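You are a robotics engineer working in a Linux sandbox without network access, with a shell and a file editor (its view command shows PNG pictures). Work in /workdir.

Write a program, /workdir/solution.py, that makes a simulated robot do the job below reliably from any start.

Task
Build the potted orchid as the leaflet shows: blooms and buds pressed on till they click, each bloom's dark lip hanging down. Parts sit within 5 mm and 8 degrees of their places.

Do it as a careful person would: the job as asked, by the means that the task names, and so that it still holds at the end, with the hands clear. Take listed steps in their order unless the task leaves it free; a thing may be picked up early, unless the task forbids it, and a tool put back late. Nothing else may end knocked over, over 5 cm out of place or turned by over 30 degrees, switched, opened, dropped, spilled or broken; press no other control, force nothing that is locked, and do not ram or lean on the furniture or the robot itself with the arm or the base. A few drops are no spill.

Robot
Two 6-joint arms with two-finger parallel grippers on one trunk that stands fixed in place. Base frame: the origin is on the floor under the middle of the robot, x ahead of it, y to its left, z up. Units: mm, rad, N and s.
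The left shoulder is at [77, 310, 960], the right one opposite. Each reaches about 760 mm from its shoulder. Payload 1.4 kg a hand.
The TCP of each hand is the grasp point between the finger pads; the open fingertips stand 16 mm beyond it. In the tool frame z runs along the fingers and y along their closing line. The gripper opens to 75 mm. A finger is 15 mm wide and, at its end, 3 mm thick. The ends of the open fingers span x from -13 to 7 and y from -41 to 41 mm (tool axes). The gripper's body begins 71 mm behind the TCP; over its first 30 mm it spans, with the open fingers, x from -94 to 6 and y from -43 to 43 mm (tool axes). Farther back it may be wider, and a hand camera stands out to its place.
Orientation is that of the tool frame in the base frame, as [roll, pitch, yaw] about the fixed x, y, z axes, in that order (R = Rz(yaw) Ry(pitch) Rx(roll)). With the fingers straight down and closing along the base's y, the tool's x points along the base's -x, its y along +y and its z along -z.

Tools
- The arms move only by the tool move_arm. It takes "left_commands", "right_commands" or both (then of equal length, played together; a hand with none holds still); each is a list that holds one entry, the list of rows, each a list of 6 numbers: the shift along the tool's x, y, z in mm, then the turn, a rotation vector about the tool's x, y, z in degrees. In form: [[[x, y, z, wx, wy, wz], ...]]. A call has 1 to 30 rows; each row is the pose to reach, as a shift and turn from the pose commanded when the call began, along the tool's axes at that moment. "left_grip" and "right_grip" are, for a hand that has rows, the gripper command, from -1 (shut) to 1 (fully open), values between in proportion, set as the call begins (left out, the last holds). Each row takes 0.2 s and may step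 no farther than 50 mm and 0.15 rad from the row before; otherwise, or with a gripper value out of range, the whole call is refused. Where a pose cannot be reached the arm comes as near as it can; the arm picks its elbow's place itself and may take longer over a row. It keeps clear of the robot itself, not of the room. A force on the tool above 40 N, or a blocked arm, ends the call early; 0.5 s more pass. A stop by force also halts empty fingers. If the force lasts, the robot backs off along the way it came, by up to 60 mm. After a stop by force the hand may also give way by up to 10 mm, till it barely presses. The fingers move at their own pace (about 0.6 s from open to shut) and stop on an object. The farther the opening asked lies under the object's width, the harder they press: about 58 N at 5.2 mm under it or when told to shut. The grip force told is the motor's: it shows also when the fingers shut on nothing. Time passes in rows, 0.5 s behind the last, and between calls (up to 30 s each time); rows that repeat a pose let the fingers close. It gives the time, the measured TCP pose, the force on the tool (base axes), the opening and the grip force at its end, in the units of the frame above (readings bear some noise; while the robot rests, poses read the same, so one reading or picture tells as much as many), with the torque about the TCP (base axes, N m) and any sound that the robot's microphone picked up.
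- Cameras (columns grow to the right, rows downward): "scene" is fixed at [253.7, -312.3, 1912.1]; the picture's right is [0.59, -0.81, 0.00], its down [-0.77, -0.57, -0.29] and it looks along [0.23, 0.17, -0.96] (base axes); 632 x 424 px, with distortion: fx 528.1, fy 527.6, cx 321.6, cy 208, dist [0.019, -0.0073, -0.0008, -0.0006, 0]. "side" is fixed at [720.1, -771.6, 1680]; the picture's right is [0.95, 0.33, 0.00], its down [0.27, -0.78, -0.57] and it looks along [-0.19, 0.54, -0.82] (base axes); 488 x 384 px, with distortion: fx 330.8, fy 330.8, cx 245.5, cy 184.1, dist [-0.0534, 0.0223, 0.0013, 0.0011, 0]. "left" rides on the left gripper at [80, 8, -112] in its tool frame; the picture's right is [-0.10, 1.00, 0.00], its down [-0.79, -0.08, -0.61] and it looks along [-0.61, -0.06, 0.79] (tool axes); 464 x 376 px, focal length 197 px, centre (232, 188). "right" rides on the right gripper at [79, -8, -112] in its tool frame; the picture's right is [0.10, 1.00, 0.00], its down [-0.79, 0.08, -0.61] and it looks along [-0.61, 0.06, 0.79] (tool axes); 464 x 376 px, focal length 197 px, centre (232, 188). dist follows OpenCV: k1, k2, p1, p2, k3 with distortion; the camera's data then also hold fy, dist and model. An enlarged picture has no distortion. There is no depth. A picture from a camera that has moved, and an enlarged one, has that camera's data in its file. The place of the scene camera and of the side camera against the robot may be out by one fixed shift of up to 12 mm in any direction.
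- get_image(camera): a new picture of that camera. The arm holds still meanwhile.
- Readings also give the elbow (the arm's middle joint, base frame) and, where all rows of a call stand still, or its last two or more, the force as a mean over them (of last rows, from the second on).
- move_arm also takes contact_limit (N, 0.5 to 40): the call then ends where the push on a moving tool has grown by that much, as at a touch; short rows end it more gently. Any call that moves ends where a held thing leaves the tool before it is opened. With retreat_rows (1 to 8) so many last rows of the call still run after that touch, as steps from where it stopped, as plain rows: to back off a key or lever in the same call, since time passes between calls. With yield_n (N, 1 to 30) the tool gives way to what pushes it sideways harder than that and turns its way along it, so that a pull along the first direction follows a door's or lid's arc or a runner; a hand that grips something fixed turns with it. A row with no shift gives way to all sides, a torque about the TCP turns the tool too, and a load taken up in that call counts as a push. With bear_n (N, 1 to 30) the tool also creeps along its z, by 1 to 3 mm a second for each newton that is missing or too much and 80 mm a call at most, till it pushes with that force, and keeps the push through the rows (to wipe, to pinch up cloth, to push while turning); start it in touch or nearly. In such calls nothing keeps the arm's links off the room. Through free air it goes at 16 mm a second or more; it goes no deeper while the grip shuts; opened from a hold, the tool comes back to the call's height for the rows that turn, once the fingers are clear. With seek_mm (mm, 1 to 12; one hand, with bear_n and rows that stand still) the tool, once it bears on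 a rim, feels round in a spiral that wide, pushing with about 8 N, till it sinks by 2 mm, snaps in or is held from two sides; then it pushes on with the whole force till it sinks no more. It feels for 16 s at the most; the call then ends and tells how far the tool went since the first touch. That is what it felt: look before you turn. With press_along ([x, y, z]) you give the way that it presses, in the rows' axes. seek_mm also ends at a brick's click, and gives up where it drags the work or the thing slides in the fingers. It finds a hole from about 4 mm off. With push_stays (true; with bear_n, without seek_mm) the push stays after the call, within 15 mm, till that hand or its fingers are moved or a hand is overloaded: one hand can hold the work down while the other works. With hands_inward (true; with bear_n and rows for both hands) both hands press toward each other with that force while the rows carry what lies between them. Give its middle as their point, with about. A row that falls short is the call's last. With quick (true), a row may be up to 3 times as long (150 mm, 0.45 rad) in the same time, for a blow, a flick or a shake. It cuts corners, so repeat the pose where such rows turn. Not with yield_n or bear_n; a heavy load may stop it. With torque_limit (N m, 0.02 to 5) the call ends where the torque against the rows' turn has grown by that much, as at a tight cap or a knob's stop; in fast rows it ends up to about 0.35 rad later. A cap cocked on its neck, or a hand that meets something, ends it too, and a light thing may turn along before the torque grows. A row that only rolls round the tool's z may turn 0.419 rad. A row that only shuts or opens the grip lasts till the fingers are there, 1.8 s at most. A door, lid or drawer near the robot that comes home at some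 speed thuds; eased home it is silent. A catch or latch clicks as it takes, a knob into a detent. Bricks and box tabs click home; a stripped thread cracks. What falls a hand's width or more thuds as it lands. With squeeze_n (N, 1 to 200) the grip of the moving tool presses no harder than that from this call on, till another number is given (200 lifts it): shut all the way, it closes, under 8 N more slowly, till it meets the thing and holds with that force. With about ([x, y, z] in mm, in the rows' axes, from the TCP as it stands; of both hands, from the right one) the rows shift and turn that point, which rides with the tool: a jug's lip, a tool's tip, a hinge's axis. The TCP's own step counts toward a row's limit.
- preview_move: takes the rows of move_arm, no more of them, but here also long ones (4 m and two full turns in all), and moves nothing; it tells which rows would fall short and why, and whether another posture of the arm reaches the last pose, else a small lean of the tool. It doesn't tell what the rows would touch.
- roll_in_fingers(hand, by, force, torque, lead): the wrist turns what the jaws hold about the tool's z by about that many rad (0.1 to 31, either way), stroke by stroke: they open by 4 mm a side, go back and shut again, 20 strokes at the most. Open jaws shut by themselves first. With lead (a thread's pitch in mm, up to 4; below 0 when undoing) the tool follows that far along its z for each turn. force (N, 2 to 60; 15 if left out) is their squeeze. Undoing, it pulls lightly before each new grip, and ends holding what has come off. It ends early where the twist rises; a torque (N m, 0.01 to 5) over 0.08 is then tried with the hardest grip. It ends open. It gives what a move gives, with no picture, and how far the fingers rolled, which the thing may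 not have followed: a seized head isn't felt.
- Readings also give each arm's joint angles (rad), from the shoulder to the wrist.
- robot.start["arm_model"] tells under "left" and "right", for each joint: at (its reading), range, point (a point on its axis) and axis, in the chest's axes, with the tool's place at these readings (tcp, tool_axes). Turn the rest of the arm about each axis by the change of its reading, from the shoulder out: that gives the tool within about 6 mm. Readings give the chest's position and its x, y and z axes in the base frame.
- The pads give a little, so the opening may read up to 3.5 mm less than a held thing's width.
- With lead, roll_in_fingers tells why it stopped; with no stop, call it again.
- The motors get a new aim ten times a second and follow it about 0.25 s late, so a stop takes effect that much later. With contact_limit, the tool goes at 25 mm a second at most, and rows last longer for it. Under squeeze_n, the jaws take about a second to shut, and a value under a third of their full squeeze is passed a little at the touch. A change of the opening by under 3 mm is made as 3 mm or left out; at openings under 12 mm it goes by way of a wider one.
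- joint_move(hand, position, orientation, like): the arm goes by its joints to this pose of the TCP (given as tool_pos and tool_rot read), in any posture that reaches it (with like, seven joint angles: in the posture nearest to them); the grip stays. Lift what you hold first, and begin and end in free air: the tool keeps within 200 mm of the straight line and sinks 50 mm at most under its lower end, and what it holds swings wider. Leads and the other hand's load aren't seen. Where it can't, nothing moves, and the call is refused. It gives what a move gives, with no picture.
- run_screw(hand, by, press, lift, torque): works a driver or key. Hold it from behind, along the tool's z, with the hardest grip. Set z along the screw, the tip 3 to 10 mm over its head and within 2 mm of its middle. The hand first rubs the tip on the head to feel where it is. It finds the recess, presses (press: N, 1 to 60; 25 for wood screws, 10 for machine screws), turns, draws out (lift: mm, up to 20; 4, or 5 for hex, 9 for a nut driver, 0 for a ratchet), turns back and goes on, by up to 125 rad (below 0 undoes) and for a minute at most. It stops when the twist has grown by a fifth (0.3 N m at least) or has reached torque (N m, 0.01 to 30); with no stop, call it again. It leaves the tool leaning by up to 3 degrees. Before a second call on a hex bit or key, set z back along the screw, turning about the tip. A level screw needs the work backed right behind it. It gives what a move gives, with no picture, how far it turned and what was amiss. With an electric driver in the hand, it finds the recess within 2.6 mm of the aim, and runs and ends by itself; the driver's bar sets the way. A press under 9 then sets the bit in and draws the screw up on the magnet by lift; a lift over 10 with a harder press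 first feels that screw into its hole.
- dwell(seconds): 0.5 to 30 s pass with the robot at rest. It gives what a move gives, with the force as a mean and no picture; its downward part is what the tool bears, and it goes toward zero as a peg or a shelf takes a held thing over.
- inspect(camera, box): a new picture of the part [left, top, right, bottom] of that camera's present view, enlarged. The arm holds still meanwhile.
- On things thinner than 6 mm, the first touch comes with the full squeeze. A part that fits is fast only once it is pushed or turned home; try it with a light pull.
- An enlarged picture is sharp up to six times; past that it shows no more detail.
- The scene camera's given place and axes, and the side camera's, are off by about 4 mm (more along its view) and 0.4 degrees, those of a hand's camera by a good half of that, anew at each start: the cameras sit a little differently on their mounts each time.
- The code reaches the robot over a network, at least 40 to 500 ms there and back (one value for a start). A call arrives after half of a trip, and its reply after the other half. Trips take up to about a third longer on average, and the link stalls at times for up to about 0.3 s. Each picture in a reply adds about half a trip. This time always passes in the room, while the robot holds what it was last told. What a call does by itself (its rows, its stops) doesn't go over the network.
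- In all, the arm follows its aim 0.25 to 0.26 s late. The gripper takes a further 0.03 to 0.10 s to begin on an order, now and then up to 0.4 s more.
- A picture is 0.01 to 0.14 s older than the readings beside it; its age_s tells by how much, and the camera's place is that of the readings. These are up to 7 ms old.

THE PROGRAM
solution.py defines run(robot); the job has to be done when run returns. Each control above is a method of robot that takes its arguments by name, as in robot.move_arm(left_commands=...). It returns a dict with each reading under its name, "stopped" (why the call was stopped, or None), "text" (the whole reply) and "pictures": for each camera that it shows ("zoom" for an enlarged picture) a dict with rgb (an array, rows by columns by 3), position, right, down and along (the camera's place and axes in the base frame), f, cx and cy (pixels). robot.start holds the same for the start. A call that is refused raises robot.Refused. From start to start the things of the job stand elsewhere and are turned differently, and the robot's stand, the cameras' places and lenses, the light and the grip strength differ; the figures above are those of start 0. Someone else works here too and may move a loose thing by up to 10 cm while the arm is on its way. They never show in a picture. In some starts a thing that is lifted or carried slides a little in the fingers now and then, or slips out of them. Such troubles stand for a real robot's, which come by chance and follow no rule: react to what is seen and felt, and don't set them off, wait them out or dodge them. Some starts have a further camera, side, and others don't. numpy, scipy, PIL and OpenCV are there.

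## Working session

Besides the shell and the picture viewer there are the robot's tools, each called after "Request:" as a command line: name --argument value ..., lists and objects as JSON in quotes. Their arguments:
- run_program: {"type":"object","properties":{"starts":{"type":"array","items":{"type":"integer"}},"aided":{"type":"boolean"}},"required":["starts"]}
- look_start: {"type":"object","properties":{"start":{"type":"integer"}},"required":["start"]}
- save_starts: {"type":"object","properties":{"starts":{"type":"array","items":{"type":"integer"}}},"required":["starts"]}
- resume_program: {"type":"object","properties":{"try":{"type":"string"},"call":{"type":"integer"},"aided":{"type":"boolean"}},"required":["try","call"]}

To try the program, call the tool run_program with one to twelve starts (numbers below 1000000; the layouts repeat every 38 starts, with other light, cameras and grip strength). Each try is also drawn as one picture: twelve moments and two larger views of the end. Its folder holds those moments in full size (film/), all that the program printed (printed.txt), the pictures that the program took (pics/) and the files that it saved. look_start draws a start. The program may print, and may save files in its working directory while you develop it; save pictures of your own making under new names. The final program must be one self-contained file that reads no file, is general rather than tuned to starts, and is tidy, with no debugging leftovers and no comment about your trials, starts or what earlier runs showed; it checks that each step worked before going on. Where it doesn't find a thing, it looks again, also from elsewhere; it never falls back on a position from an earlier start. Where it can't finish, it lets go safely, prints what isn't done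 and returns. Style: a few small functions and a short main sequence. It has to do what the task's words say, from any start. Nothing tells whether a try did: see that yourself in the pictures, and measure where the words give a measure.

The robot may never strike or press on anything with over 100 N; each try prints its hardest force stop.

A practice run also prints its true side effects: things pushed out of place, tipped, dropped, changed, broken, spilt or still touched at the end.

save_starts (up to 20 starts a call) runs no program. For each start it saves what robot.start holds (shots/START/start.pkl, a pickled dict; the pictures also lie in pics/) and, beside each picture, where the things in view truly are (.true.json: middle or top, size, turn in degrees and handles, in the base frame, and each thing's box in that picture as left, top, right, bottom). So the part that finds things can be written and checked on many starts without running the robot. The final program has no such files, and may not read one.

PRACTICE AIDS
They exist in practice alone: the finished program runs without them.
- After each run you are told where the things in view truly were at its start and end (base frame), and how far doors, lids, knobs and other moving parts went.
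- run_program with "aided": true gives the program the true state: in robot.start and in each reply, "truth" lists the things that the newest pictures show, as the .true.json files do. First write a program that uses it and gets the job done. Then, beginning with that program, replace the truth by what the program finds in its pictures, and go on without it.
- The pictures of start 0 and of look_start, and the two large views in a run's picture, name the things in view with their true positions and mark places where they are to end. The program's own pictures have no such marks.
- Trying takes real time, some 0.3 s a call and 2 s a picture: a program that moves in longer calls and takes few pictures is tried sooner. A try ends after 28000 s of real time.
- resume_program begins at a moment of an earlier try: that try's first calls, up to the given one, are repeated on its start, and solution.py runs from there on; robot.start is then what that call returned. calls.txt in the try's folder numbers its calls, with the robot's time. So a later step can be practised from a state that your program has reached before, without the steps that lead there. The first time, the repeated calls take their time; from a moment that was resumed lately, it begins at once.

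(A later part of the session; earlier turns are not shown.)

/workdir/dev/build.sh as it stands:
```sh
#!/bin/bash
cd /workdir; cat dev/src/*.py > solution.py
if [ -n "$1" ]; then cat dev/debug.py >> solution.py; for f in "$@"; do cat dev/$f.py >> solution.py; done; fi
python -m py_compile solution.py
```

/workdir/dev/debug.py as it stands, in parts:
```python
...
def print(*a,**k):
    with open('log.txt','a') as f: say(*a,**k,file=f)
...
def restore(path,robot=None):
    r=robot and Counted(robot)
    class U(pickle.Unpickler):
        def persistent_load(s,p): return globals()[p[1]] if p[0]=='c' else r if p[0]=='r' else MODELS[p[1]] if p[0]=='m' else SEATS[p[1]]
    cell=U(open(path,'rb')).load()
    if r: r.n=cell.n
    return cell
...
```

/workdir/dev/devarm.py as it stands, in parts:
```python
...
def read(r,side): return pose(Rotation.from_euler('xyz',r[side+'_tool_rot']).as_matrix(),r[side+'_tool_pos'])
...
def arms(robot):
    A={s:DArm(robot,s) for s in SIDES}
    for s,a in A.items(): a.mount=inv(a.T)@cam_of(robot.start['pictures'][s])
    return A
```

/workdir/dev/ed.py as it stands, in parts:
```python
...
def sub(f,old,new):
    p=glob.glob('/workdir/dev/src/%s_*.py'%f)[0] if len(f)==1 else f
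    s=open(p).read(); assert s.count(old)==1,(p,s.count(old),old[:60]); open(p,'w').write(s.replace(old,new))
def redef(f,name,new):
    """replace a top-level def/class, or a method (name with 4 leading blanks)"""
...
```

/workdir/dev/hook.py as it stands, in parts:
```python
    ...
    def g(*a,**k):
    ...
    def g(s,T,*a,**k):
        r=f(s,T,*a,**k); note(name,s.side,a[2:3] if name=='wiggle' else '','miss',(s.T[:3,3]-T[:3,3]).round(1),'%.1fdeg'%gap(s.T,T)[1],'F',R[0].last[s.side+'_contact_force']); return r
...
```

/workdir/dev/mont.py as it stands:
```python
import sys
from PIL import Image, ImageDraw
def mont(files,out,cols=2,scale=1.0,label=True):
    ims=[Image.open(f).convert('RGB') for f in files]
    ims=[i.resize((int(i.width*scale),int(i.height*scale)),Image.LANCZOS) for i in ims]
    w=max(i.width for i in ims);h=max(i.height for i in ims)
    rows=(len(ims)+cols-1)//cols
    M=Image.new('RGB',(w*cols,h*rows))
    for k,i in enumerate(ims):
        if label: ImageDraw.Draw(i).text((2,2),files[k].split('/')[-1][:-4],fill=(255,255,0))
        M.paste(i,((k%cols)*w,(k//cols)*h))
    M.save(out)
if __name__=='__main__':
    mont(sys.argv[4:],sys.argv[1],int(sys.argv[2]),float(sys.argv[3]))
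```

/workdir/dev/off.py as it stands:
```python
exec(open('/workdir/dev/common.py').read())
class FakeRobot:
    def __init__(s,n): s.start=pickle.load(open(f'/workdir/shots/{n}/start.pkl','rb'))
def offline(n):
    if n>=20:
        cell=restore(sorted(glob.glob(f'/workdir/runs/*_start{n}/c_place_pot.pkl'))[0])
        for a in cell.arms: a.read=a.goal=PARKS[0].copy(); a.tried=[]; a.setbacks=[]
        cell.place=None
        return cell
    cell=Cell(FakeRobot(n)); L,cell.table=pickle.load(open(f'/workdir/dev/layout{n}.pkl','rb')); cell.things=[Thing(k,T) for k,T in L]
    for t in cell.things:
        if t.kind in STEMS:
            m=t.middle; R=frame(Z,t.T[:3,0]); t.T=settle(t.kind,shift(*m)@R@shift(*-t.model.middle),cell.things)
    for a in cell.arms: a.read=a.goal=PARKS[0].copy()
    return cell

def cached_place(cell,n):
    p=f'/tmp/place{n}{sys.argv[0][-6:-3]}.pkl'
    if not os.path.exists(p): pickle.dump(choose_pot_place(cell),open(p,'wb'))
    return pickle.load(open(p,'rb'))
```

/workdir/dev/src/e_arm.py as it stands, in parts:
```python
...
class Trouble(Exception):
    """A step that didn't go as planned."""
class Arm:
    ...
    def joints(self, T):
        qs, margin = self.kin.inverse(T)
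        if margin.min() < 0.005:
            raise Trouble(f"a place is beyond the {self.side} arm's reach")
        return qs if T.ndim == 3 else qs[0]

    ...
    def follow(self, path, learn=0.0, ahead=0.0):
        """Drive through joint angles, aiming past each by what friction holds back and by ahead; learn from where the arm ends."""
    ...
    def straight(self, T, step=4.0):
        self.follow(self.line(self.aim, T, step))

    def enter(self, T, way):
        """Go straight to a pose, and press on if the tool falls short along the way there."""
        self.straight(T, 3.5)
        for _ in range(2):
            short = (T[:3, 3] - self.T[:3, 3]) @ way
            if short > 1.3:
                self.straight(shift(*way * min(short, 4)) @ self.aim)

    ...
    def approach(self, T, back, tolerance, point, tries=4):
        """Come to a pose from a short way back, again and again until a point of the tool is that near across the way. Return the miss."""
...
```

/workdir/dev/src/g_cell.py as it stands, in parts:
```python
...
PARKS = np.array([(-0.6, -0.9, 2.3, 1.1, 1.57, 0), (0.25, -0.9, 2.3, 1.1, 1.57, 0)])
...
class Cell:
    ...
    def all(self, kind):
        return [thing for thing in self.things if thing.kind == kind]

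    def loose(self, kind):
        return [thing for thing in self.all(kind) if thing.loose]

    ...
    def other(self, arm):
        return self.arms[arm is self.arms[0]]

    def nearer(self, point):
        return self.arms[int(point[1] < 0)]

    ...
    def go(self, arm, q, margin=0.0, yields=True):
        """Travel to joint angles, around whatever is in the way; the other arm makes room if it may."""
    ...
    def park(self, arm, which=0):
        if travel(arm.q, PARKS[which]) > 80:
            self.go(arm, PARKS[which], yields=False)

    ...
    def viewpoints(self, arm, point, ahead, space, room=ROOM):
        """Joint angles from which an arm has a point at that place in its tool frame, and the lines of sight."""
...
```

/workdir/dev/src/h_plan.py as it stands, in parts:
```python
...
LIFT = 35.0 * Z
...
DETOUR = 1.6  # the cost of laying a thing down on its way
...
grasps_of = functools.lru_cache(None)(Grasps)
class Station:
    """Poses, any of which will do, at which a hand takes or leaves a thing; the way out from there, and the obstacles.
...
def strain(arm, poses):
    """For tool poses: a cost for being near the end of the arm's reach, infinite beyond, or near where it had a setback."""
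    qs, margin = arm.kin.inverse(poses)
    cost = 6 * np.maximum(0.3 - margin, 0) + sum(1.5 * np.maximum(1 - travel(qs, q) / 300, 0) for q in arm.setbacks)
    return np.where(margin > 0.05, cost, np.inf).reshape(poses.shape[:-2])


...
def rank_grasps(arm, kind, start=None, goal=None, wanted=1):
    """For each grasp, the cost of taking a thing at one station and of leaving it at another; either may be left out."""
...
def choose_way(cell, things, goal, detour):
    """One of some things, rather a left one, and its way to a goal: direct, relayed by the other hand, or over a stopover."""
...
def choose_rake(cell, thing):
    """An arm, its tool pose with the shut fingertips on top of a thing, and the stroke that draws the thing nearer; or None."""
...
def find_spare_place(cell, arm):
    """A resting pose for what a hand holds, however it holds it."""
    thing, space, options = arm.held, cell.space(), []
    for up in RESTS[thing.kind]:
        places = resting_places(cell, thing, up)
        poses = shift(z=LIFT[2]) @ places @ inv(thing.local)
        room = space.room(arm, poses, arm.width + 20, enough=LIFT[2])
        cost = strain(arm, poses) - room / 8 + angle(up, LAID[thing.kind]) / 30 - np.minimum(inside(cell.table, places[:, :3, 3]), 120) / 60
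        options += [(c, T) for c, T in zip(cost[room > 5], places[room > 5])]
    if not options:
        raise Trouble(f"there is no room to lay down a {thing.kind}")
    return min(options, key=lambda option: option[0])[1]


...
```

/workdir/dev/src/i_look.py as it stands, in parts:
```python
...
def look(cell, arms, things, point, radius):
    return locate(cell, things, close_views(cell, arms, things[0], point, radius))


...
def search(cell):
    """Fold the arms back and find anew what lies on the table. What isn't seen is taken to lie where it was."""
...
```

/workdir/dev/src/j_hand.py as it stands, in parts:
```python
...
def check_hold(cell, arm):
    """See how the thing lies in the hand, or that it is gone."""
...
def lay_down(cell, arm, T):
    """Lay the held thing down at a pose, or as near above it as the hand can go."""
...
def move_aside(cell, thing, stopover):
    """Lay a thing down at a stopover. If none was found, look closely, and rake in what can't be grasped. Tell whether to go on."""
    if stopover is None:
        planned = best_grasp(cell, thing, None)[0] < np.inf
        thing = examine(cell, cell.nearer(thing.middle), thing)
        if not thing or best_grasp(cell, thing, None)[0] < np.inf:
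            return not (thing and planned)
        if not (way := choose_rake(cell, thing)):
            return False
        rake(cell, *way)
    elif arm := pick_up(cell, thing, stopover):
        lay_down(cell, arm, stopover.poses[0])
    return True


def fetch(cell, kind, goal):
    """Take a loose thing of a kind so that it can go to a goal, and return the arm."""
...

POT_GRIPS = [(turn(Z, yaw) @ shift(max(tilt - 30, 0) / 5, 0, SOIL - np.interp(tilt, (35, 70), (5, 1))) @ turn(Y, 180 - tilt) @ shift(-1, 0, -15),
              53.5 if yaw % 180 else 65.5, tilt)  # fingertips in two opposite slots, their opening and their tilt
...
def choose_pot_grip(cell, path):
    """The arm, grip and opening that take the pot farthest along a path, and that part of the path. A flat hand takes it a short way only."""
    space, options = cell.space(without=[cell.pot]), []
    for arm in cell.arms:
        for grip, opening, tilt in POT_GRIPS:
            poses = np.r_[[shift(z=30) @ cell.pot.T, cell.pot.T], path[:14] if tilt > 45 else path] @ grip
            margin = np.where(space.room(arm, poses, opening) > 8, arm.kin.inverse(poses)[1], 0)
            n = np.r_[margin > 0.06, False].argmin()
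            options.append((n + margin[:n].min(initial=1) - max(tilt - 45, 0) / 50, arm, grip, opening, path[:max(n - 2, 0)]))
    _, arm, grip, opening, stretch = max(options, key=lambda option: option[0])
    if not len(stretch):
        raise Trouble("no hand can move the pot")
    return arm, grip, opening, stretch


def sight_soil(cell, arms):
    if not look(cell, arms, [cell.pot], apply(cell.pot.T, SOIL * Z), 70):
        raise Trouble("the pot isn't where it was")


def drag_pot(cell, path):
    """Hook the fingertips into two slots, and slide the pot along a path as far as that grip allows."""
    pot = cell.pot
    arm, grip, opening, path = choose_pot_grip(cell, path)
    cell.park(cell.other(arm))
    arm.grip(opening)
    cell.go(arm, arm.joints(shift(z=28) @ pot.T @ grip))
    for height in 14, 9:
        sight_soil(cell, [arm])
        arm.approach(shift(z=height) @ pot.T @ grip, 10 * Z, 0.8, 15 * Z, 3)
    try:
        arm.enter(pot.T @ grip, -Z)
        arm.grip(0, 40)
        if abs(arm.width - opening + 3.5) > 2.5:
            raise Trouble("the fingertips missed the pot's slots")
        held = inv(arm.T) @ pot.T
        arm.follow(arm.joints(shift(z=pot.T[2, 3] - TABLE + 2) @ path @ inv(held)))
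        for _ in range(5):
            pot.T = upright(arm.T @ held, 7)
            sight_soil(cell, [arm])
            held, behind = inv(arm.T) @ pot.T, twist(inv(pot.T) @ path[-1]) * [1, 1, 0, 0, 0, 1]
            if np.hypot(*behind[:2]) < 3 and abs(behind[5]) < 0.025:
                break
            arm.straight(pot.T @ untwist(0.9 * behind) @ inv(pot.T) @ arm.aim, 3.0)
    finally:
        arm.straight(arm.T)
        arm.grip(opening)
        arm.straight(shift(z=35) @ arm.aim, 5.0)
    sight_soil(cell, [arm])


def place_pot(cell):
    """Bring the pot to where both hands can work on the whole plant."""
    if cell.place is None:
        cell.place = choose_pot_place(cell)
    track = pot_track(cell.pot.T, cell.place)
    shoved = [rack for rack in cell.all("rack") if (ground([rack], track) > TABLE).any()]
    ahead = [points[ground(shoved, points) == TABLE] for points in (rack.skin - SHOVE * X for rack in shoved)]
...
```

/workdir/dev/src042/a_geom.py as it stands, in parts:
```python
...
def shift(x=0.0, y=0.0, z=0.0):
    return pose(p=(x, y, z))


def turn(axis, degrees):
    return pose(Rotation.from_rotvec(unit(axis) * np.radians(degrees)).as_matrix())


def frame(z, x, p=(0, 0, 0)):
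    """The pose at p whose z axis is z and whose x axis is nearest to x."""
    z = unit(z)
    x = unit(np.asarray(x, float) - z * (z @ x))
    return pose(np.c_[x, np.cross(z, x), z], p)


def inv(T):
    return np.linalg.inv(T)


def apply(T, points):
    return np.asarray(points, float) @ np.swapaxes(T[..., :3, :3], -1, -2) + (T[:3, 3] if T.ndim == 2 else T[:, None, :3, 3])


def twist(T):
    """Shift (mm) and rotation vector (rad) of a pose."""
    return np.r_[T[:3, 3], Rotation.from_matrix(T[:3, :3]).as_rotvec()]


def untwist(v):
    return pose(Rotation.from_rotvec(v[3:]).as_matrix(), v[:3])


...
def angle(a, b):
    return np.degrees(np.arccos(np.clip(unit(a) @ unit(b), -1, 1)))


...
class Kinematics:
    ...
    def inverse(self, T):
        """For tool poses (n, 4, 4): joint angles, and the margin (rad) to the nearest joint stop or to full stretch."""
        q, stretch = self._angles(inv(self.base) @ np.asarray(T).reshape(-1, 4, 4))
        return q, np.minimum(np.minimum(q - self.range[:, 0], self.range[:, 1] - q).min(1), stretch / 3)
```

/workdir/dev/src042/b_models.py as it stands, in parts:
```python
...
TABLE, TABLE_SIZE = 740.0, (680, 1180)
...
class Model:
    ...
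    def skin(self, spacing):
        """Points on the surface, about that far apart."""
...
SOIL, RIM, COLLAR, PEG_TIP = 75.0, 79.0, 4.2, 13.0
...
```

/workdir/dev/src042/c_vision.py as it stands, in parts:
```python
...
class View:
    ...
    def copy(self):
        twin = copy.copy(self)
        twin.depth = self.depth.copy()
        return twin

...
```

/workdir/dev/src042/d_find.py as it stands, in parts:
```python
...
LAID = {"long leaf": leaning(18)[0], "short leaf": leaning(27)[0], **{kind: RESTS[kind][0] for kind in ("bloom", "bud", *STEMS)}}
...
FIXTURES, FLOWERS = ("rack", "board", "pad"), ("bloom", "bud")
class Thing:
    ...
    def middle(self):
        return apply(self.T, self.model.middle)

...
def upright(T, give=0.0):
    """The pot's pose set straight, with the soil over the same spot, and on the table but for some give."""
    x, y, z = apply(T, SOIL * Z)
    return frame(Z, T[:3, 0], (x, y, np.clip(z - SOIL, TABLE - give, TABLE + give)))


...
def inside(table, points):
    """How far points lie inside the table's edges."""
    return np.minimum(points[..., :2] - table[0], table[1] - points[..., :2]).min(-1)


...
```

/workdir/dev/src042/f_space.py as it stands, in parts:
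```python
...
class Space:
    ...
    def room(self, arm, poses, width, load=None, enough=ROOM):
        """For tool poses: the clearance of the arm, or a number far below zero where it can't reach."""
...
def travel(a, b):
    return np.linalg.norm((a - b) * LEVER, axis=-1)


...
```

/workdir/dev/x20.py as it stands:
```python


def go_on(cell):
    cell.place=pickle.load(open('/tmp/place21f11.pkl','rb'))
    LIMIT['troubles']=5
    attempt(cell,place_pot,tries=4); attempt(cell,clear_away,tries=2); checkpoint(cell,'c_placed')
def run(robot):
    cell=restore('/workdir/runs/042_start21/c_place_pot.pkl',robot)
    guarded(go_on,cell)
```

View /workdir/runs/043_start21/film.png

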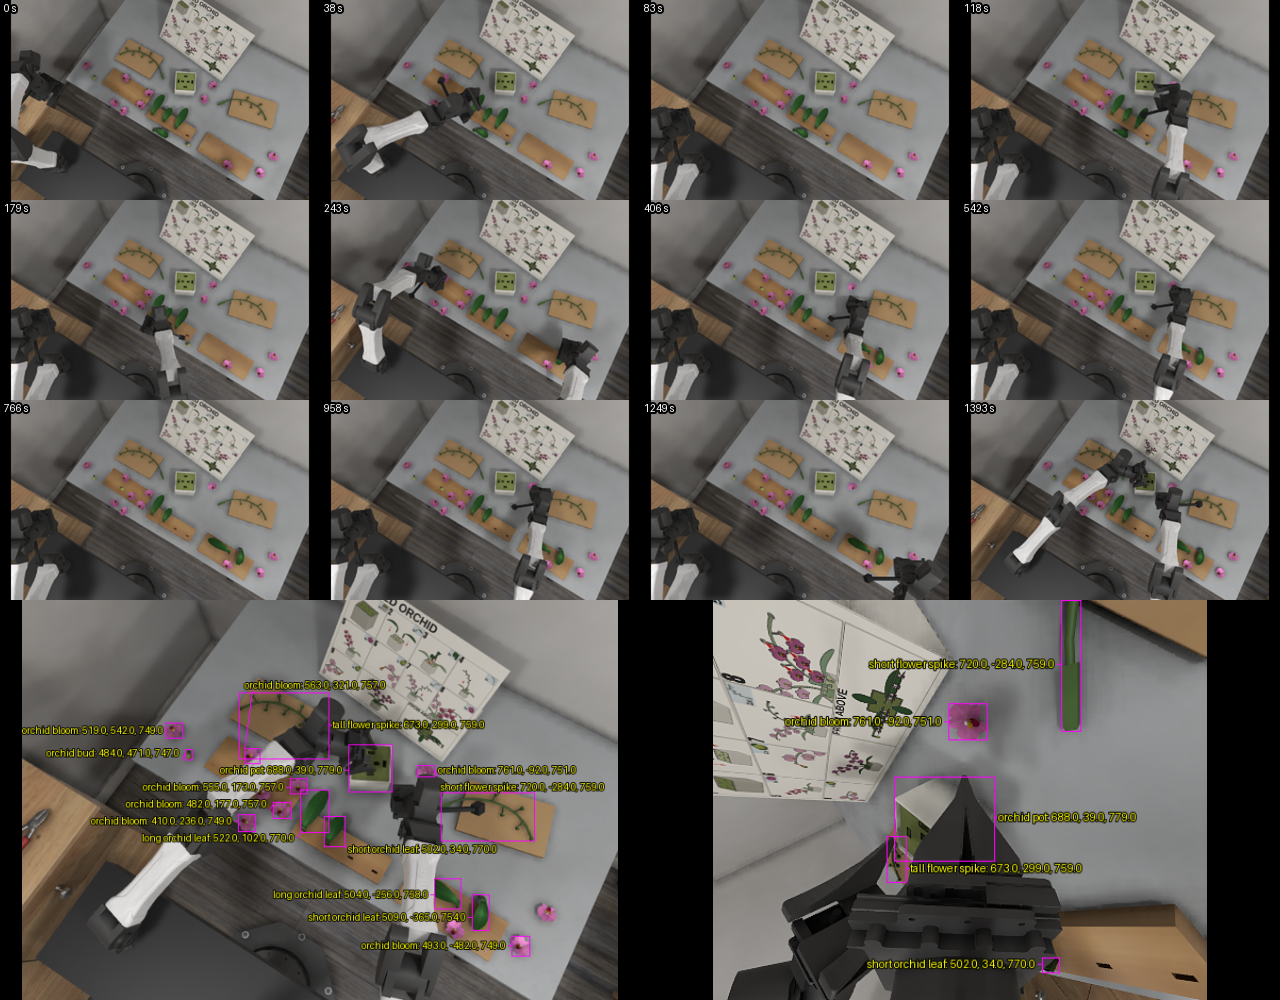

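```bash
cd /workdir/runs/043_start21; ls *.jpg | tr '\n' ' '; ls pics | tail -30 | tr '\n' ' '; python /workdir/dev/mont.py /tmp/m.png 2 1 f0402.jpg f0451.jpg f0145.jpg f0171.jpg; tail -12 log.txt | cut -c1-150
```

```text
f0065.jpg f0073.jpg f0075.jpg f0085.jpg f0096.jpg f0098.jpg f0107.jpg f0116.jpg f0118.jpg f0125.jpg f0133.jpg f0136.jpg f0145.jpg f0171.jpg f0197.jpg f0223.jpg f0249.jpg f0274.jpg f0300.jpg f0326.jpg f0352.jpg f0378.jpg f0402.jpg f0419.jpg f0445.jpg f0451.jpg f0468.jpg f0474.jpg f0491.jpg f0497.jpg f0503.jpg 524_zoom.json 524_zoom.png 527_zoom.json 527_zoom.png 528_zoom.json 528_zoom.png 529_zoom.json 529_zoom.png 530_zoom.json 530_zoom.png 531_zoom.json 531_zoom.png 532_zoom.json 532_zoom.png 533_zoom.json 533_zoom.png 534_zoom.json 534_zoom.png 535_zoom.json 535_zoom.png 539_zoom.json 539_zoom.png 542_zoom.json 542_zoom.png 548_zoom.json 548_zoom.png 551_zoom.json 551_zoom.png 554_zoom.json 554_zoom.png  [491|1335] drag_pot
  [497|1360] locate False pot 0.00 [ 0.  0. -0. -0. -0. -0.]
  [497|1360] TROUBLE the pot isn't where it was
place_pot: the pot isn't where it was
CHECKPOINT c_clear_away call 497 t 1361 pics 175 cpu 426 real 1219
[497|1360] clear_away
 [497|1360] find_stopover bloom@[754 -95 753] S[738. -92. 946.]
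  [497|1360] -> [inf] cpu 6.6
 [497|1360] move_aside bloom@[754 -95 753]
  [497|1360] examine right bloom@[754 -95 753]
   [503|1392] locate True bloom 0.96 [ 0.2  0.1  0.2  0.  -0.  -0. ]
CHECKPOINT c_placed call 503 t 1393 pics 177 cpu 453 real 1263
```

View /tmp/m.png

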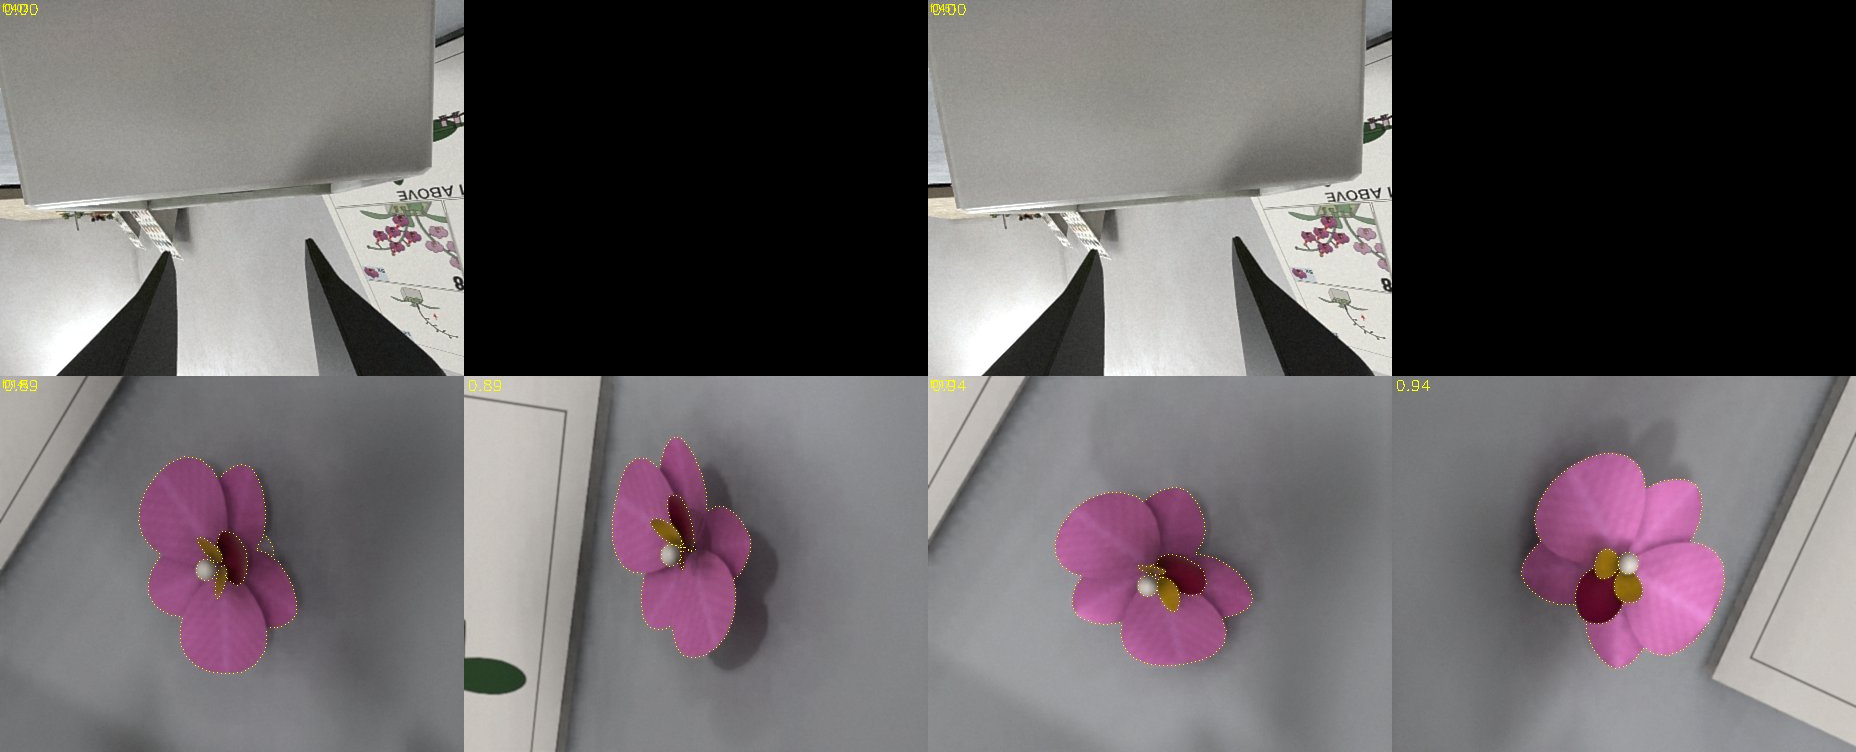

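```bash
cd /workdir; export OMP_NUM_THREADS=1 OPENBLAS_NUM_THREADS=1; cat dev/ed.py; sed -n '/^class Thing/,/^def find_table/p' dev/src/*.py | head -120; grep -n "RESTS\b\|LAID\b" dev/src/[bcd]*.py | head
```

```text
"""sub(file, old, new): exact unique replacement in dev/src"""
import glob
def sub(f,old,new):
    p=glob.glob('/workdir/dev/src/%s_*.py'%f)[0] if len(f)==1 else f
    s=open(p).read(); assert s.count(old)==1,(p,s.count(old),old[:60]); open(p,'w').write(s.replace(old,new))
def redef(f,name,new):
    """replace a top-level def/class, or a method (name with 4 leading blanks)"""
    import re
    p=glob.glob('/workdir/dev/src/%s_*.py'%f)[0]; s=open(p).read(); ind=name[:len(name)-len(name.lstrip())]
    m=re.search(r'^%s(def|class) %s\b.*?(?=^\n*%s|\Z)'%(ind,name.strip(),r'\n(?=\S)' if not ind else r'\n(?= {0,4}\S)'),s,re.S|re.M); assert m,name
    if new: s=s[:m.start()]+new.strip('\n')+'\n'+s[m.end():]
    else: s=s[:m.start()]+s[m.end():].lstrip('\n')
    open(p,'w').write(s)
class Thing:
    """Something with a pose. It moves with its parent, which is the part that it sits in or the arm that holds it."""

    def __init__(self, kind, local, parent=None):
        self.kind, self.model, self.local, self.parent, self.clicked = kind, MODELS[kind], local, parent, False

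    @property
    def T(self):
        return self.parent.T @ self.local if self.parent else self.local

    @T.setter
    def T(self, T):
        self.local = inv(self.parent.T) @ T if self.parent else T

    def attach(self, parent):
        T, self.parent = self.T, parent
        self.T = T

    @property
    def loose(self):
        return self.kind in RESTS and self.parent is None

    @property
    def middle(self):
        return apply(self.T, self.model.middle)

    @property
    def skin(self):
        return apply(self.T, self.model.skin(self.model.spacing))


def level(up, yaw=0.0):
    """The turn that brings a thing's own direction up to the vertical."""
    up = unit(up)
    return turn(Z, yaw) @ (turn(np.cross(up, Z), angle(up, Z)) if up[2] > -0.9999 else turn(Y, 180))


def ground(things, points, margin=0.0):
    """The height of the table, or of what lies flat on it, under points."""
    height = np.full(points.shape[:-1], TABLE)
    for thing in things:
        if thing.kind in FIXTURES:
            size, local = thing.model.vertices.max(0), apply(inv(thing.T), points)
            over = (np.abs(local[..., 0]) < size[0] + margin) & (np.abs(local[..., 1]) < size[1] + margin)
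            height[over] = np.maximum(height[over], TABLE + size[2])
    return height


def settle(kind, T, things):
    """The pose lowered or raised until the thing rests on what is under it."""
    points = apply(T, MODELS[kind].vertices)
    if kind == "pot" or kind in FIXTURES:
        return shift(z=TABLE - T[2, 3]) @ T
    if "leaf" in kind and T[2, 2] > 0.975 and T[0, 0] > 0.9 and ground(things, T[None, :3, 3])[0] > TABLE + 14:
        return shift(z=TABLE + 3 - T[2, 3]) @ T
    if "leaf" in kind:
        points = points[points[:, 2] < points[:, 2].min() + 4]
        return shift(z=ground(things, points).min() - points[:, 2].min()) @ T
    if "spike" in kind:
        return shift(z=ground(things, points).max() - points[:, 2].min()) @ T
    return shift(z=ground(things, T[None, :3, 3])[0] - points[:, 2].min()) @ T


def upright(T, give=0.0):
    """The pot's pose set straight, with the soil over the same spot, and on the table but for some give."""
    x, y, z = apply(T, SOIL * Z)
    return frame(Z, T[:3, 0], (x, y, np.clip(z - SOIL, TABLE - give, TABLE + give)))


def along_sight(view, kind, T, things):
    """The resting pose that looks the same from this camera."""
    for _ in range(3):
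        middle = apply(T, MODELS[kind].middle)
        T = shift(*view.at_height(view.project(middle), apply(settle(kind, T, things), MODELS[kind].middle)[2]) - middle) @ T
    return T


def guesses(view, kinds, point, reach, ups=None):
    """Poses near a point, resting or with other directions up, best first by how much of a colour their silhouettes explain."""
    colour = MODELS[kinds[0]].colours[0]
    density, step = SEARCH[colour][1:]
    radius = max(MODELS[k].radius for k in kinds) + 6
    wide, stencil = view.crop(point, radius + reach, density), view.crop(point, radius, density)
    evidence = np.where(wide.hidden, 0, 2 * wide.colour(colour) - 0.9).astype(np.float32)
    if colour == "wood":
        evidence[(evidence < 0) & ((np.ptp(wide.rgb, axis=2) > 0.2) | (wide.rgb.mean(2) > 1.4))] = 0
    mark = {"soil": "slot", "petal": "lip"}.get(colour)
    marked = mark and np.where(wide.hidden, 0, 2 * wide.colour(mark) - 0.9).astype(np.float32)
    found = []
    for kind in kinds:
        model = MODELS[kind]
        for up in ups or RESTS.get(kind, [Z]):
            best = (-np.inf,)
            for yaw in range(0, 360 if kind in RESTS else 180, step):
                T = shift(*point) @ level(up, yaw) @ shift(*-model.middle)
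                mask = stencil.paint(model, T, colour).astype(np.float32)
                score = cv2.matchTemplate(evidence, mask - 0.35 * (grow(mask, 2) - mask), cv2.TM_CCORR)
                if mark and up[2] > 0:
                    score += 4 * cv2.matchTemplate(marked, stencil.paint(model, T, mark).astype(np.float32), cv2.TM_CCORR)
                if score.max() > best[0]:
                    pixel = np.unravel_index(score.argmax(), score.shape)[::-1] + stencil.project(point)
                    best = (score.max(), kind, shift(*wide.at_height(pixel, point[2]) - point) @ T)
            found.append(best)
    return sorted(found, key=lambda guess: -guess[0])


def blobs(view, colour, table):
    """Where on the table a colour is seen: area, middle and radius of each patch (mm), largest first."""
    mask = ((view.colour(colour) > 0.4) & ~view.hidden).astype(np.uint8)
    _, _, stats, centres = cv2.connectedComponentsWithStats(cv2.morphologyEx(mask, cv2.MORPH_CLOSE, np.ones((3, 3))))
    found = []
    for (x, y, w, h, area), centre in zip(stats[1:], centres[1:]):
        if area > 15 and view.ray(centre)[2] < -0.2:
            point = view.at_height((x + w / 2, y + h / 2), TABLE + (SOIL if colour == "soil" else 15))
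            if inside(table, point) > (25 if colour == "wood" else -20):
                found.append((area / view.scale(point) ** 2, point, max(w, h) / 2 / view.scale(point)))
    return sorted(found, key=lambda blob: -blob[0])


def recognise(view, kinds, point, reach, things):
dev/src/d_find.py:9:RESTS = {  # the ways in which a thing can lie: which of its own directions is up
dev/src/d_find.py:15:LAID = {"long leaf": leaning(18)[0], "short leaf": leaning(27)[0], **{kind: RESTS[kind][0] for kind in ("bloom", "bud", *STEMS)}}
dev/src/d_find.py:42:        return self.kind in RESTS and self.parent is None
dev/src/d_find.py:113:        for up in ups or RESTS.get(kind, [Z]):
dev/src/d_find.py:115:            for yaw in range(0, 360 if kind in RESTS else 180, step):
dev/src/d_find.py:148:            tilt = 5 if kind in RESTS and kind not in STEMS else 0.1
```

```bash
cd /workdir; export OMP_NUM_THREADS=1 OPENBLAS_NUM_THREADS=1; cat > /tmp/e.py <<'E'
exec(open('/workdir/dev/ed.py').read())
redef('h','choose_rake','''
def hook_poses(cell, thing):
    """Poses of a leaf with its tang just behind a thing and its blade over it, pointing about toward either arm."""
    headings = [np.degrees(np.arctan2(*(arm.kin.points[0] - thing.middle)[1::-1])) + aside for aside in (0, 15, -15, 30, -30) for arm in cell.arms]
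    return shift(*thing.middle[:2], thing.skin[:, 2].min() + 4) @ np.array([turn(Z, heading) for heading in headings]) @ shift(-thing.model.radius - 6)


def longest_stroke(cell, arm, hooks):
    """The ends of the longest way that a held leaf can be drawn along its blade, from one of some poses."""
    strokes, space = hooks[:, None] @ np.array([shift(x) for x in range(0, 81, 10)]), cell.space()
    lengths = [np.r_[space.room(arm, stroke @ inv(arm.held.local), arm.width) > 2, False].argmin() for stroke in strokes]
    if max(lengths) < 3:
        raise Trouble("there is no room to rake")
    return strokes[np.argmax(lengths), [0, max(lengths) - 1]]
''')
redef('j','rake','''
def rake(cell, thing):
    """Draw a thing that no hand reaches nearer with the tang of a long leaf, and see where it has got to."""
    hooks = hook_poses(cell, thing)
    arm = fetch(cell, "long leaf", Station(hooks, LIFT, cell.space()))
    start, end = longest_stroke(cell, arm, hooks)
    cell.go(arm, arm.joints(shift(*LIFT) @ start @ inv(arm.held.local)))
    check_hold(cell, arm)
    for T in shift(*LIFT) @ start, start, end, shift(*LIFT) @ end @ shift(-5):
        arm.straight(T @ inv(arm.held.local), 3.0)
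    thing.T = end @ inv(start) @ thing.T
    lay_down(cell, arm, find_spare_place(cell, arm))
    search(cell)
''')
sub('j','''        if not (way := choose_rake(cell, thing)):
            return False
        rake(cell, *way)
''','''        if thing.kind not in FLOWERS or not cell.loose("long leaf"):
            return False
        rake(cell, thing)
''')
redef('j','sight_soil','''
def sight_soil(cell, arm, anew=False):
    """Locate the pot, from where the camera is or from a place nearby that is above the soil."""
    soil = apply(cell.pot.T, SOIL * Z)
    if anew:
        qs, sights = cell.viewpoints(arm, soil, (15, 0, 120), cell.space())
        cell.go(arm, qs[(travel(qs, arm.q) + 3000 * np.maximum(sights[:, 2] + 0.6, 0)).argmin()])
    if not look(cell, [arm], [cell.pot], soil, 70):
        raise Trouble("the pot isn't where it was")
''')
redef('j','drag_pot','''
def drag_pot(cell, path):
    """Hook the fingertips into two slots, and slide the pot along a path as far as that grip allows."""
    pot = cell.pot
    arm, grip, opening, path = choose_pot_grip(cell, path)
    flat = angle(grip[:3, 2], -Z) > FLAT
    cell.park(cell.other(arm))
    arm.grip(opening)
    cell.go(arm, arm.joints(shift(z=28) @ pot.T @ grip))
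    if flat:
        sight_soil(cell, arm, True)
        cell.go(arm, arm.joints(shift(z=28) @ pot.T @ grip))
    for height in 14, 9:
        if not flat:
            sight_soil(cell, arm)
        arm.approach(shift(z=height) @ pot.T @ grip, 10 * Z, 0.8, 15 * Z, 3)
    try:
        arm.enter(shift(z=-4 * flat) @ pot.T @ grip, -Z)
        arm.grip(0, 40)
        if abs(arm.width - opening + 3.5) > 2.5:
            raise Trouble("the fingertips missed the pot's slots")
        held = inv(arm.T) @ pot.T
        arm.follow(arm.joints(shift(z=pot.T[2, 3] - TABLE + 2 - 6 * flat) @ path @ inv(held)))
        pot.T = upright(arm.T @ held, 7)
        for _ in range(0 if flat else 5):
            sight_soil(cell, arm)
            held, behind = inv(arm.T) @ pot.T, twist(inv(pot.T) @ path[-1]) * [1, 1, 0, 0, 0, 1]
            if np.hypot(*behind[:2]) < 3 and abs(behind[5]) < 0.025:
                break
            arm.straight(pot.T @ untwist(0.9 * behind) @ inv(pot.T) @ arm.aim, 3.0)
            pot.T = upright(arm.T @ held, 7)
    finally:
        arm.straight(arm.T)
        arm.grip(opening)
        arm.straight(shift(z=35) @ arm.aim, 5.0)
    sight_soil(cell, arm, flat)
''')
sub('j','path[:14] if tilt > 45 else path','path[:14] if tilt > FLAT else path')
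sub('j','max(tilt - 45, 0) / 50','max(tilt - FLAT, 0) / 50')
sub('j','''POT_GRIPS = [''','''FLAT = 40  # degrees of tilt from which a hand's camera is too low to see the soil between the fingers
POT_GRIPS = [''')
E
python /tmp/e.py
cat > dev/f30.py <<'E'
exec(open('/workdir/dev/off.py').read())
cell=restore('/workdir/runs/043_start21/c_placed.pkl')
for a in cell.arms: a.read=a.goal=PARKS[0].copy(); a.tried=[]; a.setbacks=[]
thing=max(cell.all('bloom'),key=lambda t:t.middle[0])
hooks=hook_poses(cell,thing); goal=Station(hooks,LIFT,cell.space())
for a in cell.arms:
    c=rank_grasps(a,'long leaf',goal=goal,wanted=100); print(a.side,np.isfinite(c).sum(),c.min())
t0=time.time(); leaf,way=choose_way(cell,cell.loose('long leaf'),goal,DETOUR); print(leaf.middle,way,time.time()-t0)
arm=cell.arms[1]; c=rank_grasps(arm,'long leaf',goal=goal,wanted=100); g=grasps_of('long leaf')
for k in np.argsort(c)[:5]:
    leaf.parent=arm; leaf.local=inv(g.T[k]); arm.held=leaf; arm.width=g.width[k]
    s,e=longest_stroke(cell,arm,hooks); print(c[k],g.T[k][:3,3],g.T[k][:3,2],g.width[k],s[:3,3],e[:3,3],arm.kin.inverse(s@g.T[k])[1], cell.space().room(arm,(shift(*LIFT)@s@g.T[k])[None],arm.width,arm.load))
print(find_spare_place(cell,arm))
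E
time python dev/f30.py; sed -n '/^def sight_soil/,/^def place_pot/p' dev/src/j_hand.py | head -5
```

```text
left 0 inf
right 39 2.956779512094977
[516.5   96.45 764.77] relayed 2.6994357109069824
2.956779512094977 [79.52 -0.   56.35] [-0.91  0.   -0.41] 38.56001825727667 [782.05 -87.12 746.01] [ 705.31 -109.73  746.01] [0.24] [4.36]
3.1814207766547544 [83.63 -0.   58.18] [-0.91  0.   -0.41] 38.56001825727667 [782.05 -87.12 746.01] [ 705.31 -109.73  746.01] [0.25] [4.36]
3.1827679998818956 [67.89 -0.   58.06] [-0.91  0.   -0.41] 39.74 [782.05 -87.12 746.01] [ 705.31 -109.73  746.01] [0.2] [4.36]
def sight_soil(cell, arm, anew=False):
    """Locate the pot, from where the camera is or from a place nearby that is above the soil."""
    soil = apply(cell.pot.T, SOIL * Z)
    if anew:
        qs, sights = cell.viewpoints(arm, soil, (15, 0, 120), cell.space())Traceback (most recent call last):
  File "/workdir/dev/f30.py", line 12, in <module>
    s,e=longest_stroke(cell,arm,hooks); print(c[k],g.T[k][:3,3],g.T[k][:3,2],g.width[k],s[:3,3],e[:3,3],arm.kin.inverse(s@g.T[k])[1], cell.space().room(arm,(shift(*LIFT)@s@g.T[k])[None],arm.width,arm.load))
        ~~~~~~~~~~~~~~^^^^^^^^^^^^^^^^
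  File "/workdir/dev/src/h_plan.py", line 367, in longest_stroke
    raise Trouble("there is no room to rake")
Trouble: there is no room to rake

real	0m7.781s
user	0m7.350s
sys	0m0.220s
```

```bash
cd /workdir; export OMP_NUM_THREADS=1 OPENBLAS_NUM_THREADS=1; cat > /tmp/e.py <<'E'
exec(open('/workdir/dev/ed.py').read())
redef('h','hook_poses','''
def hook_poses(cell, thing):
    """Poses of a leaf with its tang just behind a thing and its blade over it, pointing about toward the nearer arm."""
    over = frame(Z, cell.nearer(thing.middle).kin.points[0] - thing.middle, (*thing.middle[:2], thing.skin[:, 2].min() + 4))
    return np.array([over @ turn(Z, aside) @ shift(-thing.model.radius - 6) for aside in (0, 15, -15, 30, -30)])
''')
sub('j','Station(hooks, LIFT, cell.space())','Station(hooks, 50 * hooks[0, :3, 0], cell.space())')
sub('dev/f30.py','Station(hooks,LIFT,','Station(hooks,50*hooks[0,:3,0],')
E
python /tmp/e.py; grep -n -A6 "^def frame" dev/src/a_geom.py; time python dev/f30.py
```

```text
41:def frame(z, x, p=(0, 0, 0)):
42-    """The pose at p whose z axis is z and whose x axis is nearest to x."""
43-    z = unit(z)
44-    x = unit(np.asarray(x, float) - z * (z @ x))
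45-    return pose(np.c_[x, np.cross(z, x), z], p)
46-
47-
left 0 inf
right 31 2.9567795120951383
[516.5   96.45 764.77] relayed 2.4818828105926514
2.9567795120951383 [79.52 -0.   56.35] [-0.91  0.   -0.41] 38.56001825727667 [782.05 -87.12 746.01] [ 705.31 -109.73  746.01] [0.24] [4.36]
3.1814207766549005 [83.63 -0.   58.18] [-0.91  0.   -0.41] 38.56001825727667 [782.05 -87.12 746.01] [ 705.31 -109.73  746.01] [0.25] [4.36]
3.1827679998820617 [67.89 -0.   58.06] [-0.91  0.   -0.41] 39.74 [782.05 -87.12 746.01] [ 705.31 -109.73  746.01] [0.2] [4.36]
3.2684595680308606 [79.05 -0.   56.93] [-0.87  0.   -0.5 ] 38.56001825727667 [782.05 -87.12 746.01] [ 705.31 -109.73  746.01] [0.19] [4.35]
3.2804088982344246 [ 56.25 -15.3   54.42] [-0.91  0.41 -0.02] 6.0 [774.16 -74.21 746.01] [ 719.01 -132.16  746.01] [0.23] [10.32]
[[ -0.7    0.71  -0.04 698.78]
 [ -0.71  -0.7   -0.04 -48.49]
 [ -0.05   0.     1.   740.08]
 [  0.     0.     0.     1.  ]]
real	0m14.988s
user	0m14.650s
sys	0m0.214s
```

```bash
cd /workdir; export OMP_NUM_THREADS=1 OPENBLAS_NUM_THREADS=1; cat > /tmp/e.py <<'E'
exec(open('/workdir/dev/ed.py').read())
sub('h','''        cost = strain(arm, poses) - room / 8 + angle(up, LAID[thing.kind]) / 30 - np.minimum(inside(cell.table, places[:, :3, 3]), 120) / 60
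''','''        cost = strain(arm, poses) - room / 8 + angle(up, LAID[thing.kind]) / 30 + np.maximum(places[:, 0, 3] - 550, 0) / 100
        cost -= np.minimum(inside(cell.table, places[:, :3, 3]), 120) / 60
''')
sub('j','''    arm = fetch(cell, "long leaf", Station(hooks, 50''','''    arm = fetch(cell, "long leaf", Station(hooks, 50''')
E
python /tmp/e.py; python dev/f30.py | tail -4; sed -i "s/LIMIT\['troubles'\]=5/LIMIT['troubles']=3/" dev/x20.py; dev/build.sh states hook x20
```

```text
[[  -1.      0.05   -0.05  646.39]
 [  -0.05   -1.     -0.   -177.16]
 [  -0.05    0.      1.    740.08]
 [   0.      0.      0.      1.  ]]
```

Request:
resume_program --try "042_start21" --call 61

```text
start 21: the program ran to its end; ended at 749 s after 253 calls; force stops 0; side effects: none; picture: runs/044_start21/film.png
truly, at the start (base frame, mm): orchid pot middle [688.0, 39.0, 779.0], turned 117.0 degrees; long orchid leaf middle [525.0, -34.0, 770.0], turned 0.0 degrees; long orchid leaf middle [525.0, 102.0, 770.0], turned 0.0 degrees; short orchid leaf middle [505.0, 34.0, 770.0], turned 0.0 degrees; short orchid leaf middle [412.0, 16.0, 749.0], turned -82.0 degrees; tall flower spike middle [673.0, 299.0, 759.0], turned -41.0 degrees; short flower spike middle [720.0, -284.0, 759.0], turned -127.0 degrees; orchid bloom middle [481.0, 177.0, 757.0], turned -93.0 degrees; orchid bloom middle [555.0, 173.0, 757.0], turned -58.0 degrees; orchid bloom middle [410.0, 236.0, 749.0], turned -174.0 degrees; orchid bloom middle [519.0, 542.0, 749.0], turned 158.0 degrees; orchid bloom middle [422.0, 297.0, 749.0], turned 87.0 degrees; orchid bloom middle [563.0, 321.0, 757.0], turned -138.0 degrees; orchid bud middle [484.0, 471.0, 747.0], turned 82.0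 degrees; orchid bloom middle [765.0, -90.0, 749.0], turned -27.0 degrees; orchid bloom middle [493.0, -482.0, 749.0], turned -131.0 degrees
truly, at the end (base frame, mm): orchid pot middle [535.0, -117.0, 779.0], turned 80.0 degrees; long orchid leaf middle [561.0, -254.0, 750.0], turned 94.0 degrees; long orchid leaf middle [549.0, -432.0, 754.0], turned 170.0 degrees; short orchid leaf middle [493.0, 29.0, 770.0], turned -9.0 degrees; short orchid leaf middle [509.0, -365.0, 754.0], turned -164.0 degrees; tall flower spike middle [673.0, 299.0, 759.0], turned -41.0 degrees; short flower spike middle [720.0, -284.0, 759.0], turned -127.0 degrees; orchid bloom middle [482.0, 177.0, 757.0], turned -93.0 degrees; orchid bloom middle [556.0, 173.0, 757.0], turned -58.0 degrees; orchid bloom middle [410.0, 236.0, 749.0], turned -174.0 degrees; orchid bloom middle [519.0, 542.0, 749.0], turned 158.0 degrees; orchid bloom middle [422.0, 297.0, 749.0], turned 87.0 degrees; orchid bloom middle [563.0, 321.0, 757.0], turned -138.0 degrees; orchid bud middle [484.0, 471.0, 747.0], turned 82.0 degrees; orchid bloom middle [502.0, 118.0, 773.0], turned -55.0 degrees; orchid bloom middle [493.0, -482.0, 749.0], turned -131.0 degrees
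done 0 troubles 0 calls 314 t 748.0 pics 62 cpu 139 real 564
```

```bash
cd /workdir; awk '/move_aside bloom@\[760/{f=1} f' runs/044_start21/log.txt | cut -c1-170
```

```text
  [143|358] move_aside bloom@[760 -93 750]
   [143|358] examine right bloom@[760 -93 750]
    [147|386] locate True bloom 0.89 [ 0.4 -3.3  1.5 -1.4 -0.6 -8. ]
   [147|386] rake bloom@[759 -96 751]
    [147|386] examine left long leaf@[519  96 768] T[453.  96. 781.]
     [151|401] locate True long leaf 0.73 [-1.3  1.2  0.6  1.1  0.1 -0.1]
    [151|401] grasp left long leaf@[518  97 768] 45
     [155|409] approach left  miss [-0.9 -0.1 -0.4] 0.4deg F [-4.7, 1.4, 3.6]
     [156|411] enter left  miss [-0.5  0.9  0.5] 0.3deg F [-4.5, 2.2, 4.6]
     [158|414] shut left 35 N width 12.9
     [158|414] take left long leaf tcp in thing [-9.1  0.5 39.6] z [ 0.92  0.   -0.4 ] y [-0.  1.  0.] tilt 64
    [158|414] lift left
     [159|416] comes_along left rack@[476  -8 754]
      [160|416] -> False cpu 0.1
    [160|416] check_hold left
     [161|416] locate True long leaf 0.78 [-1.3  0.2  1.4  0.6  4.  -1.3]
    [161|416] hand_over left S[787. -87. 745.]
     [161|416] find_meeting left S[787. -87. 745.]
      [161|416] -> [T[475.  52. 886.],2293] cpu 0.2
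     [162|422] check_hold left
      [163|422] locate True long leaf 0.72 [-0.4 -0.2 -0.1 -0.4  0.2 -0.6]
     [166|428] locate True long leaf 0.58 [ 2.4 -1.8 -1.3 -0.4 -2.2  0.3]
     [166|428] grasp right long leaf@[488 -13 873] 2293
      [170|436] approach right  miss [-0.1  0.4  0.6] 0.2deg F [-6.1, -3.3, 4.3]
      [171|438] enter right  miss [-0.3 -0.2 -0.6] 0.4deg F [-6.6, -3.1, 3.5]
      [173|440] shut right 35 N width 38.8
      [173|440] take right long leaf tcp in thing [79.3  2.5 55.9] z [-0.91  0.01 -0.41] y [-0.01 -1.   -0.  ] tilt 79
     [175|443] check_hold right
      [176|443] locate True long leaf 0.45 [-1.3 -1.5  0.4  0.   1.3  0.4]
    [177|450] check_hold right
     [178|450] locate False long leaf 0.35 [ 0. -0.  0.  0.  0.  0.]
     [178|450] locate False long leaf 0.05 [ 0.  0.  0.  0.  0. -0.]
     [178|450] locate False long leaf 0.04 [ 0.  0.  0.  0.  0. -0.]
     [178|450] locate False long leaf 0.06 [ 0. -0.  0.  0.  0. -0.]
     [178|450] locate False long leaf 0.06 [ 0.  0. -0.  0.  0. -0.]
    [182|466] find_spare_place right
     [182|466] -> T[ 586. -450.  740.] cpu 7.6
    [182|466] lay_down right T[ 586. -450.  740.]
     [183|477] check_hold right
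      [184|477] locate True long leaf 0.45 [ 0.  -0.  -0.1  0.3 -0.2  0.2]
     [185|481] enter right  miss [-0.4  1.8 -1. ] 0.6deg F [-4.9, 0.6, 4.6]
     [185|481] release right
    [187|485] search
  [198|498] find_stopover bloom@[ 690 -118  750] S[ 498. -259.  946.]
   [198|498] -> [4.7,S[483. 110. 740.]] cpu 9.2
  [198|498] move_aside bloom@[ 690 -118  750] S[483. 110. 740.]
   [198|498] examine right bloom@[ 690 -118  750] T[ 680. -120.  761.]
    [202|533] locate True bloom 0.80 [-0.8 -0.2 -0.4 -1.2  0.2 -0.5]
   [202|533] grasp right bloom@[ 689 -117  749] 2964
    [205|538] approach right  miss [-0.3  0.7 -0.2] 0.1deg F [-12.0, -3.7, 2.8]
    [206|540] enter right  miss [0.3 0.7 0.8] 0.2deg F [-14.2, -4.8, 3.3]
    [208|543] shut right 20 N width 42.2
    [208|543] take right bloom tcp in thing [-6.6 -3.7 22.4] z [ 0.7   0.41 -0.59] y [-0.51  0.86  0.  ] tilt 54
   [208|543] lift right
   [209|545] check_hold right
    [210|545] locate True bloom 0.61 [-0.9 -0.6  0.2 -0.4 -0.1  1. ]
   [210|545] lay_down right T[483. 110. 740.]
    [211|551] check_hold right
     [212|551] locate True bloom 0.54 [-0.7 -0.7  0.1 -0.  -0.1 -0.4]
    [215|557] enter right  miss [ 7.9  6.6 23. ] 2.6deg F [-9.5, -10.7, 7.8]
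    [215|557] release right
 [217|560] drag_pot
  [224|588] locate True pot 0.97 [ 0.2 -0.5  1.3  0.   0.  -0.1]
  [228|598] approach left  miss [ 0.  -0.3 -0.2] 0.3deg F [2.2, 0.4, 2.7]
  [231|606] approach left  miss [-1.6  0.4 -3.1] 0.4deg F [-9.0, 3.5, 3.5]
  [234|610] enter left  miss [ 0.5 -0.2  4.2] 0.2deg F [-4.2, 3.7, 6.8]
  [236|612] shut left 40 N width 49.8
  [242|624] locate True pot 0.93 [ 1.5  0.9 -0.7 -0.   0.   0.7]
 [242|624] drag_pot
  [249|645] locate True pot 0.96 [-0.3  0.2 -2.2  0.  -0.   0.4]
  [252|653] approach right  miss [ 0.4 -0.  -0.4] 0.3deg F [3.1, 1.2, 2.9]
  [253|655] approach right  miss [0.4 0.6 1.2] 0.2deg F [1.6, 1.0, 3.0]
  [256|659] enter right  miss [0.7 1.3 4.5] 0.7deg F [-3.0, -1.5, 7.1]
  [258|661] shut right 40 N width 61.9
  [264|675] locate True pot 0.89 [-0.7  2.8 -1.3 -0.   0.   1. ]
 [264|675] drag_pot
  [268|682] locate True pot 0.96 [ 0.6 -0.9  0.2 -0.  -0.  -0. ]
  [271|689] approach right  miss [-0.6 -0.3 -0.1] 0.1deg F [0.5, -0.2, 3.0]
  [272|691] approach right  miss [ 0.1 -0.2 -0.5] 0.1deg F [1.2, 0.3, 2.6]
  [275|695] enter right  miss [2.2 1.5 5.7] 0.9deg F [-0.3, 0.5, 8.2]
  [277|697] shut right 40 N width 61.9
  [283|711] locate True pot 0.96 [ 1.   3.3 -1.  -0.  -0.   2. ]
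 [283|711] drag_pot
  [286|715] locate True pot 0.97 [-1.  -0.4 -0.9  0.   0.  -0.5]
  [287|717] approach right  miss [ 0.4 -0.1  0.5] 0.4deg F [1.3, 1.3, 3.3]
  [288|717] locate True pot 0.95 [-0.4  0.6  0.  -0.   0.   0.3]
  [291|724] approach right  miss [-0.4  0.1  0.3] 0.2deg F [1.6, 0.9, 4.2]
  [294|727] enter right  miss [1.1 0.2 1.9] 0.6deg F [-0.6, -1.0, 6.2]
  [296|730] shut right 40 N width 61.9
  [298|734] locate True pot 0.83 [ 0.2  0.1 -1.1 -0.   0.   0.2]
  [300|736] locate True pot 0.86 [-0.1  0.1 -0.  -0.   0.  -0. ]
  [304|741] locate True pot 0.97 [-0.7  1.2 -0.1 -0.  -0.   0.3]
 [304|741] search
CHECKPOINT c_clear_away call 314 t 748 pics 62 cpu 134 real 559
[314|748] clear_away
CHECKPOINT c_placed call 314 t 748 pics 62 cpu 139 real 564
```

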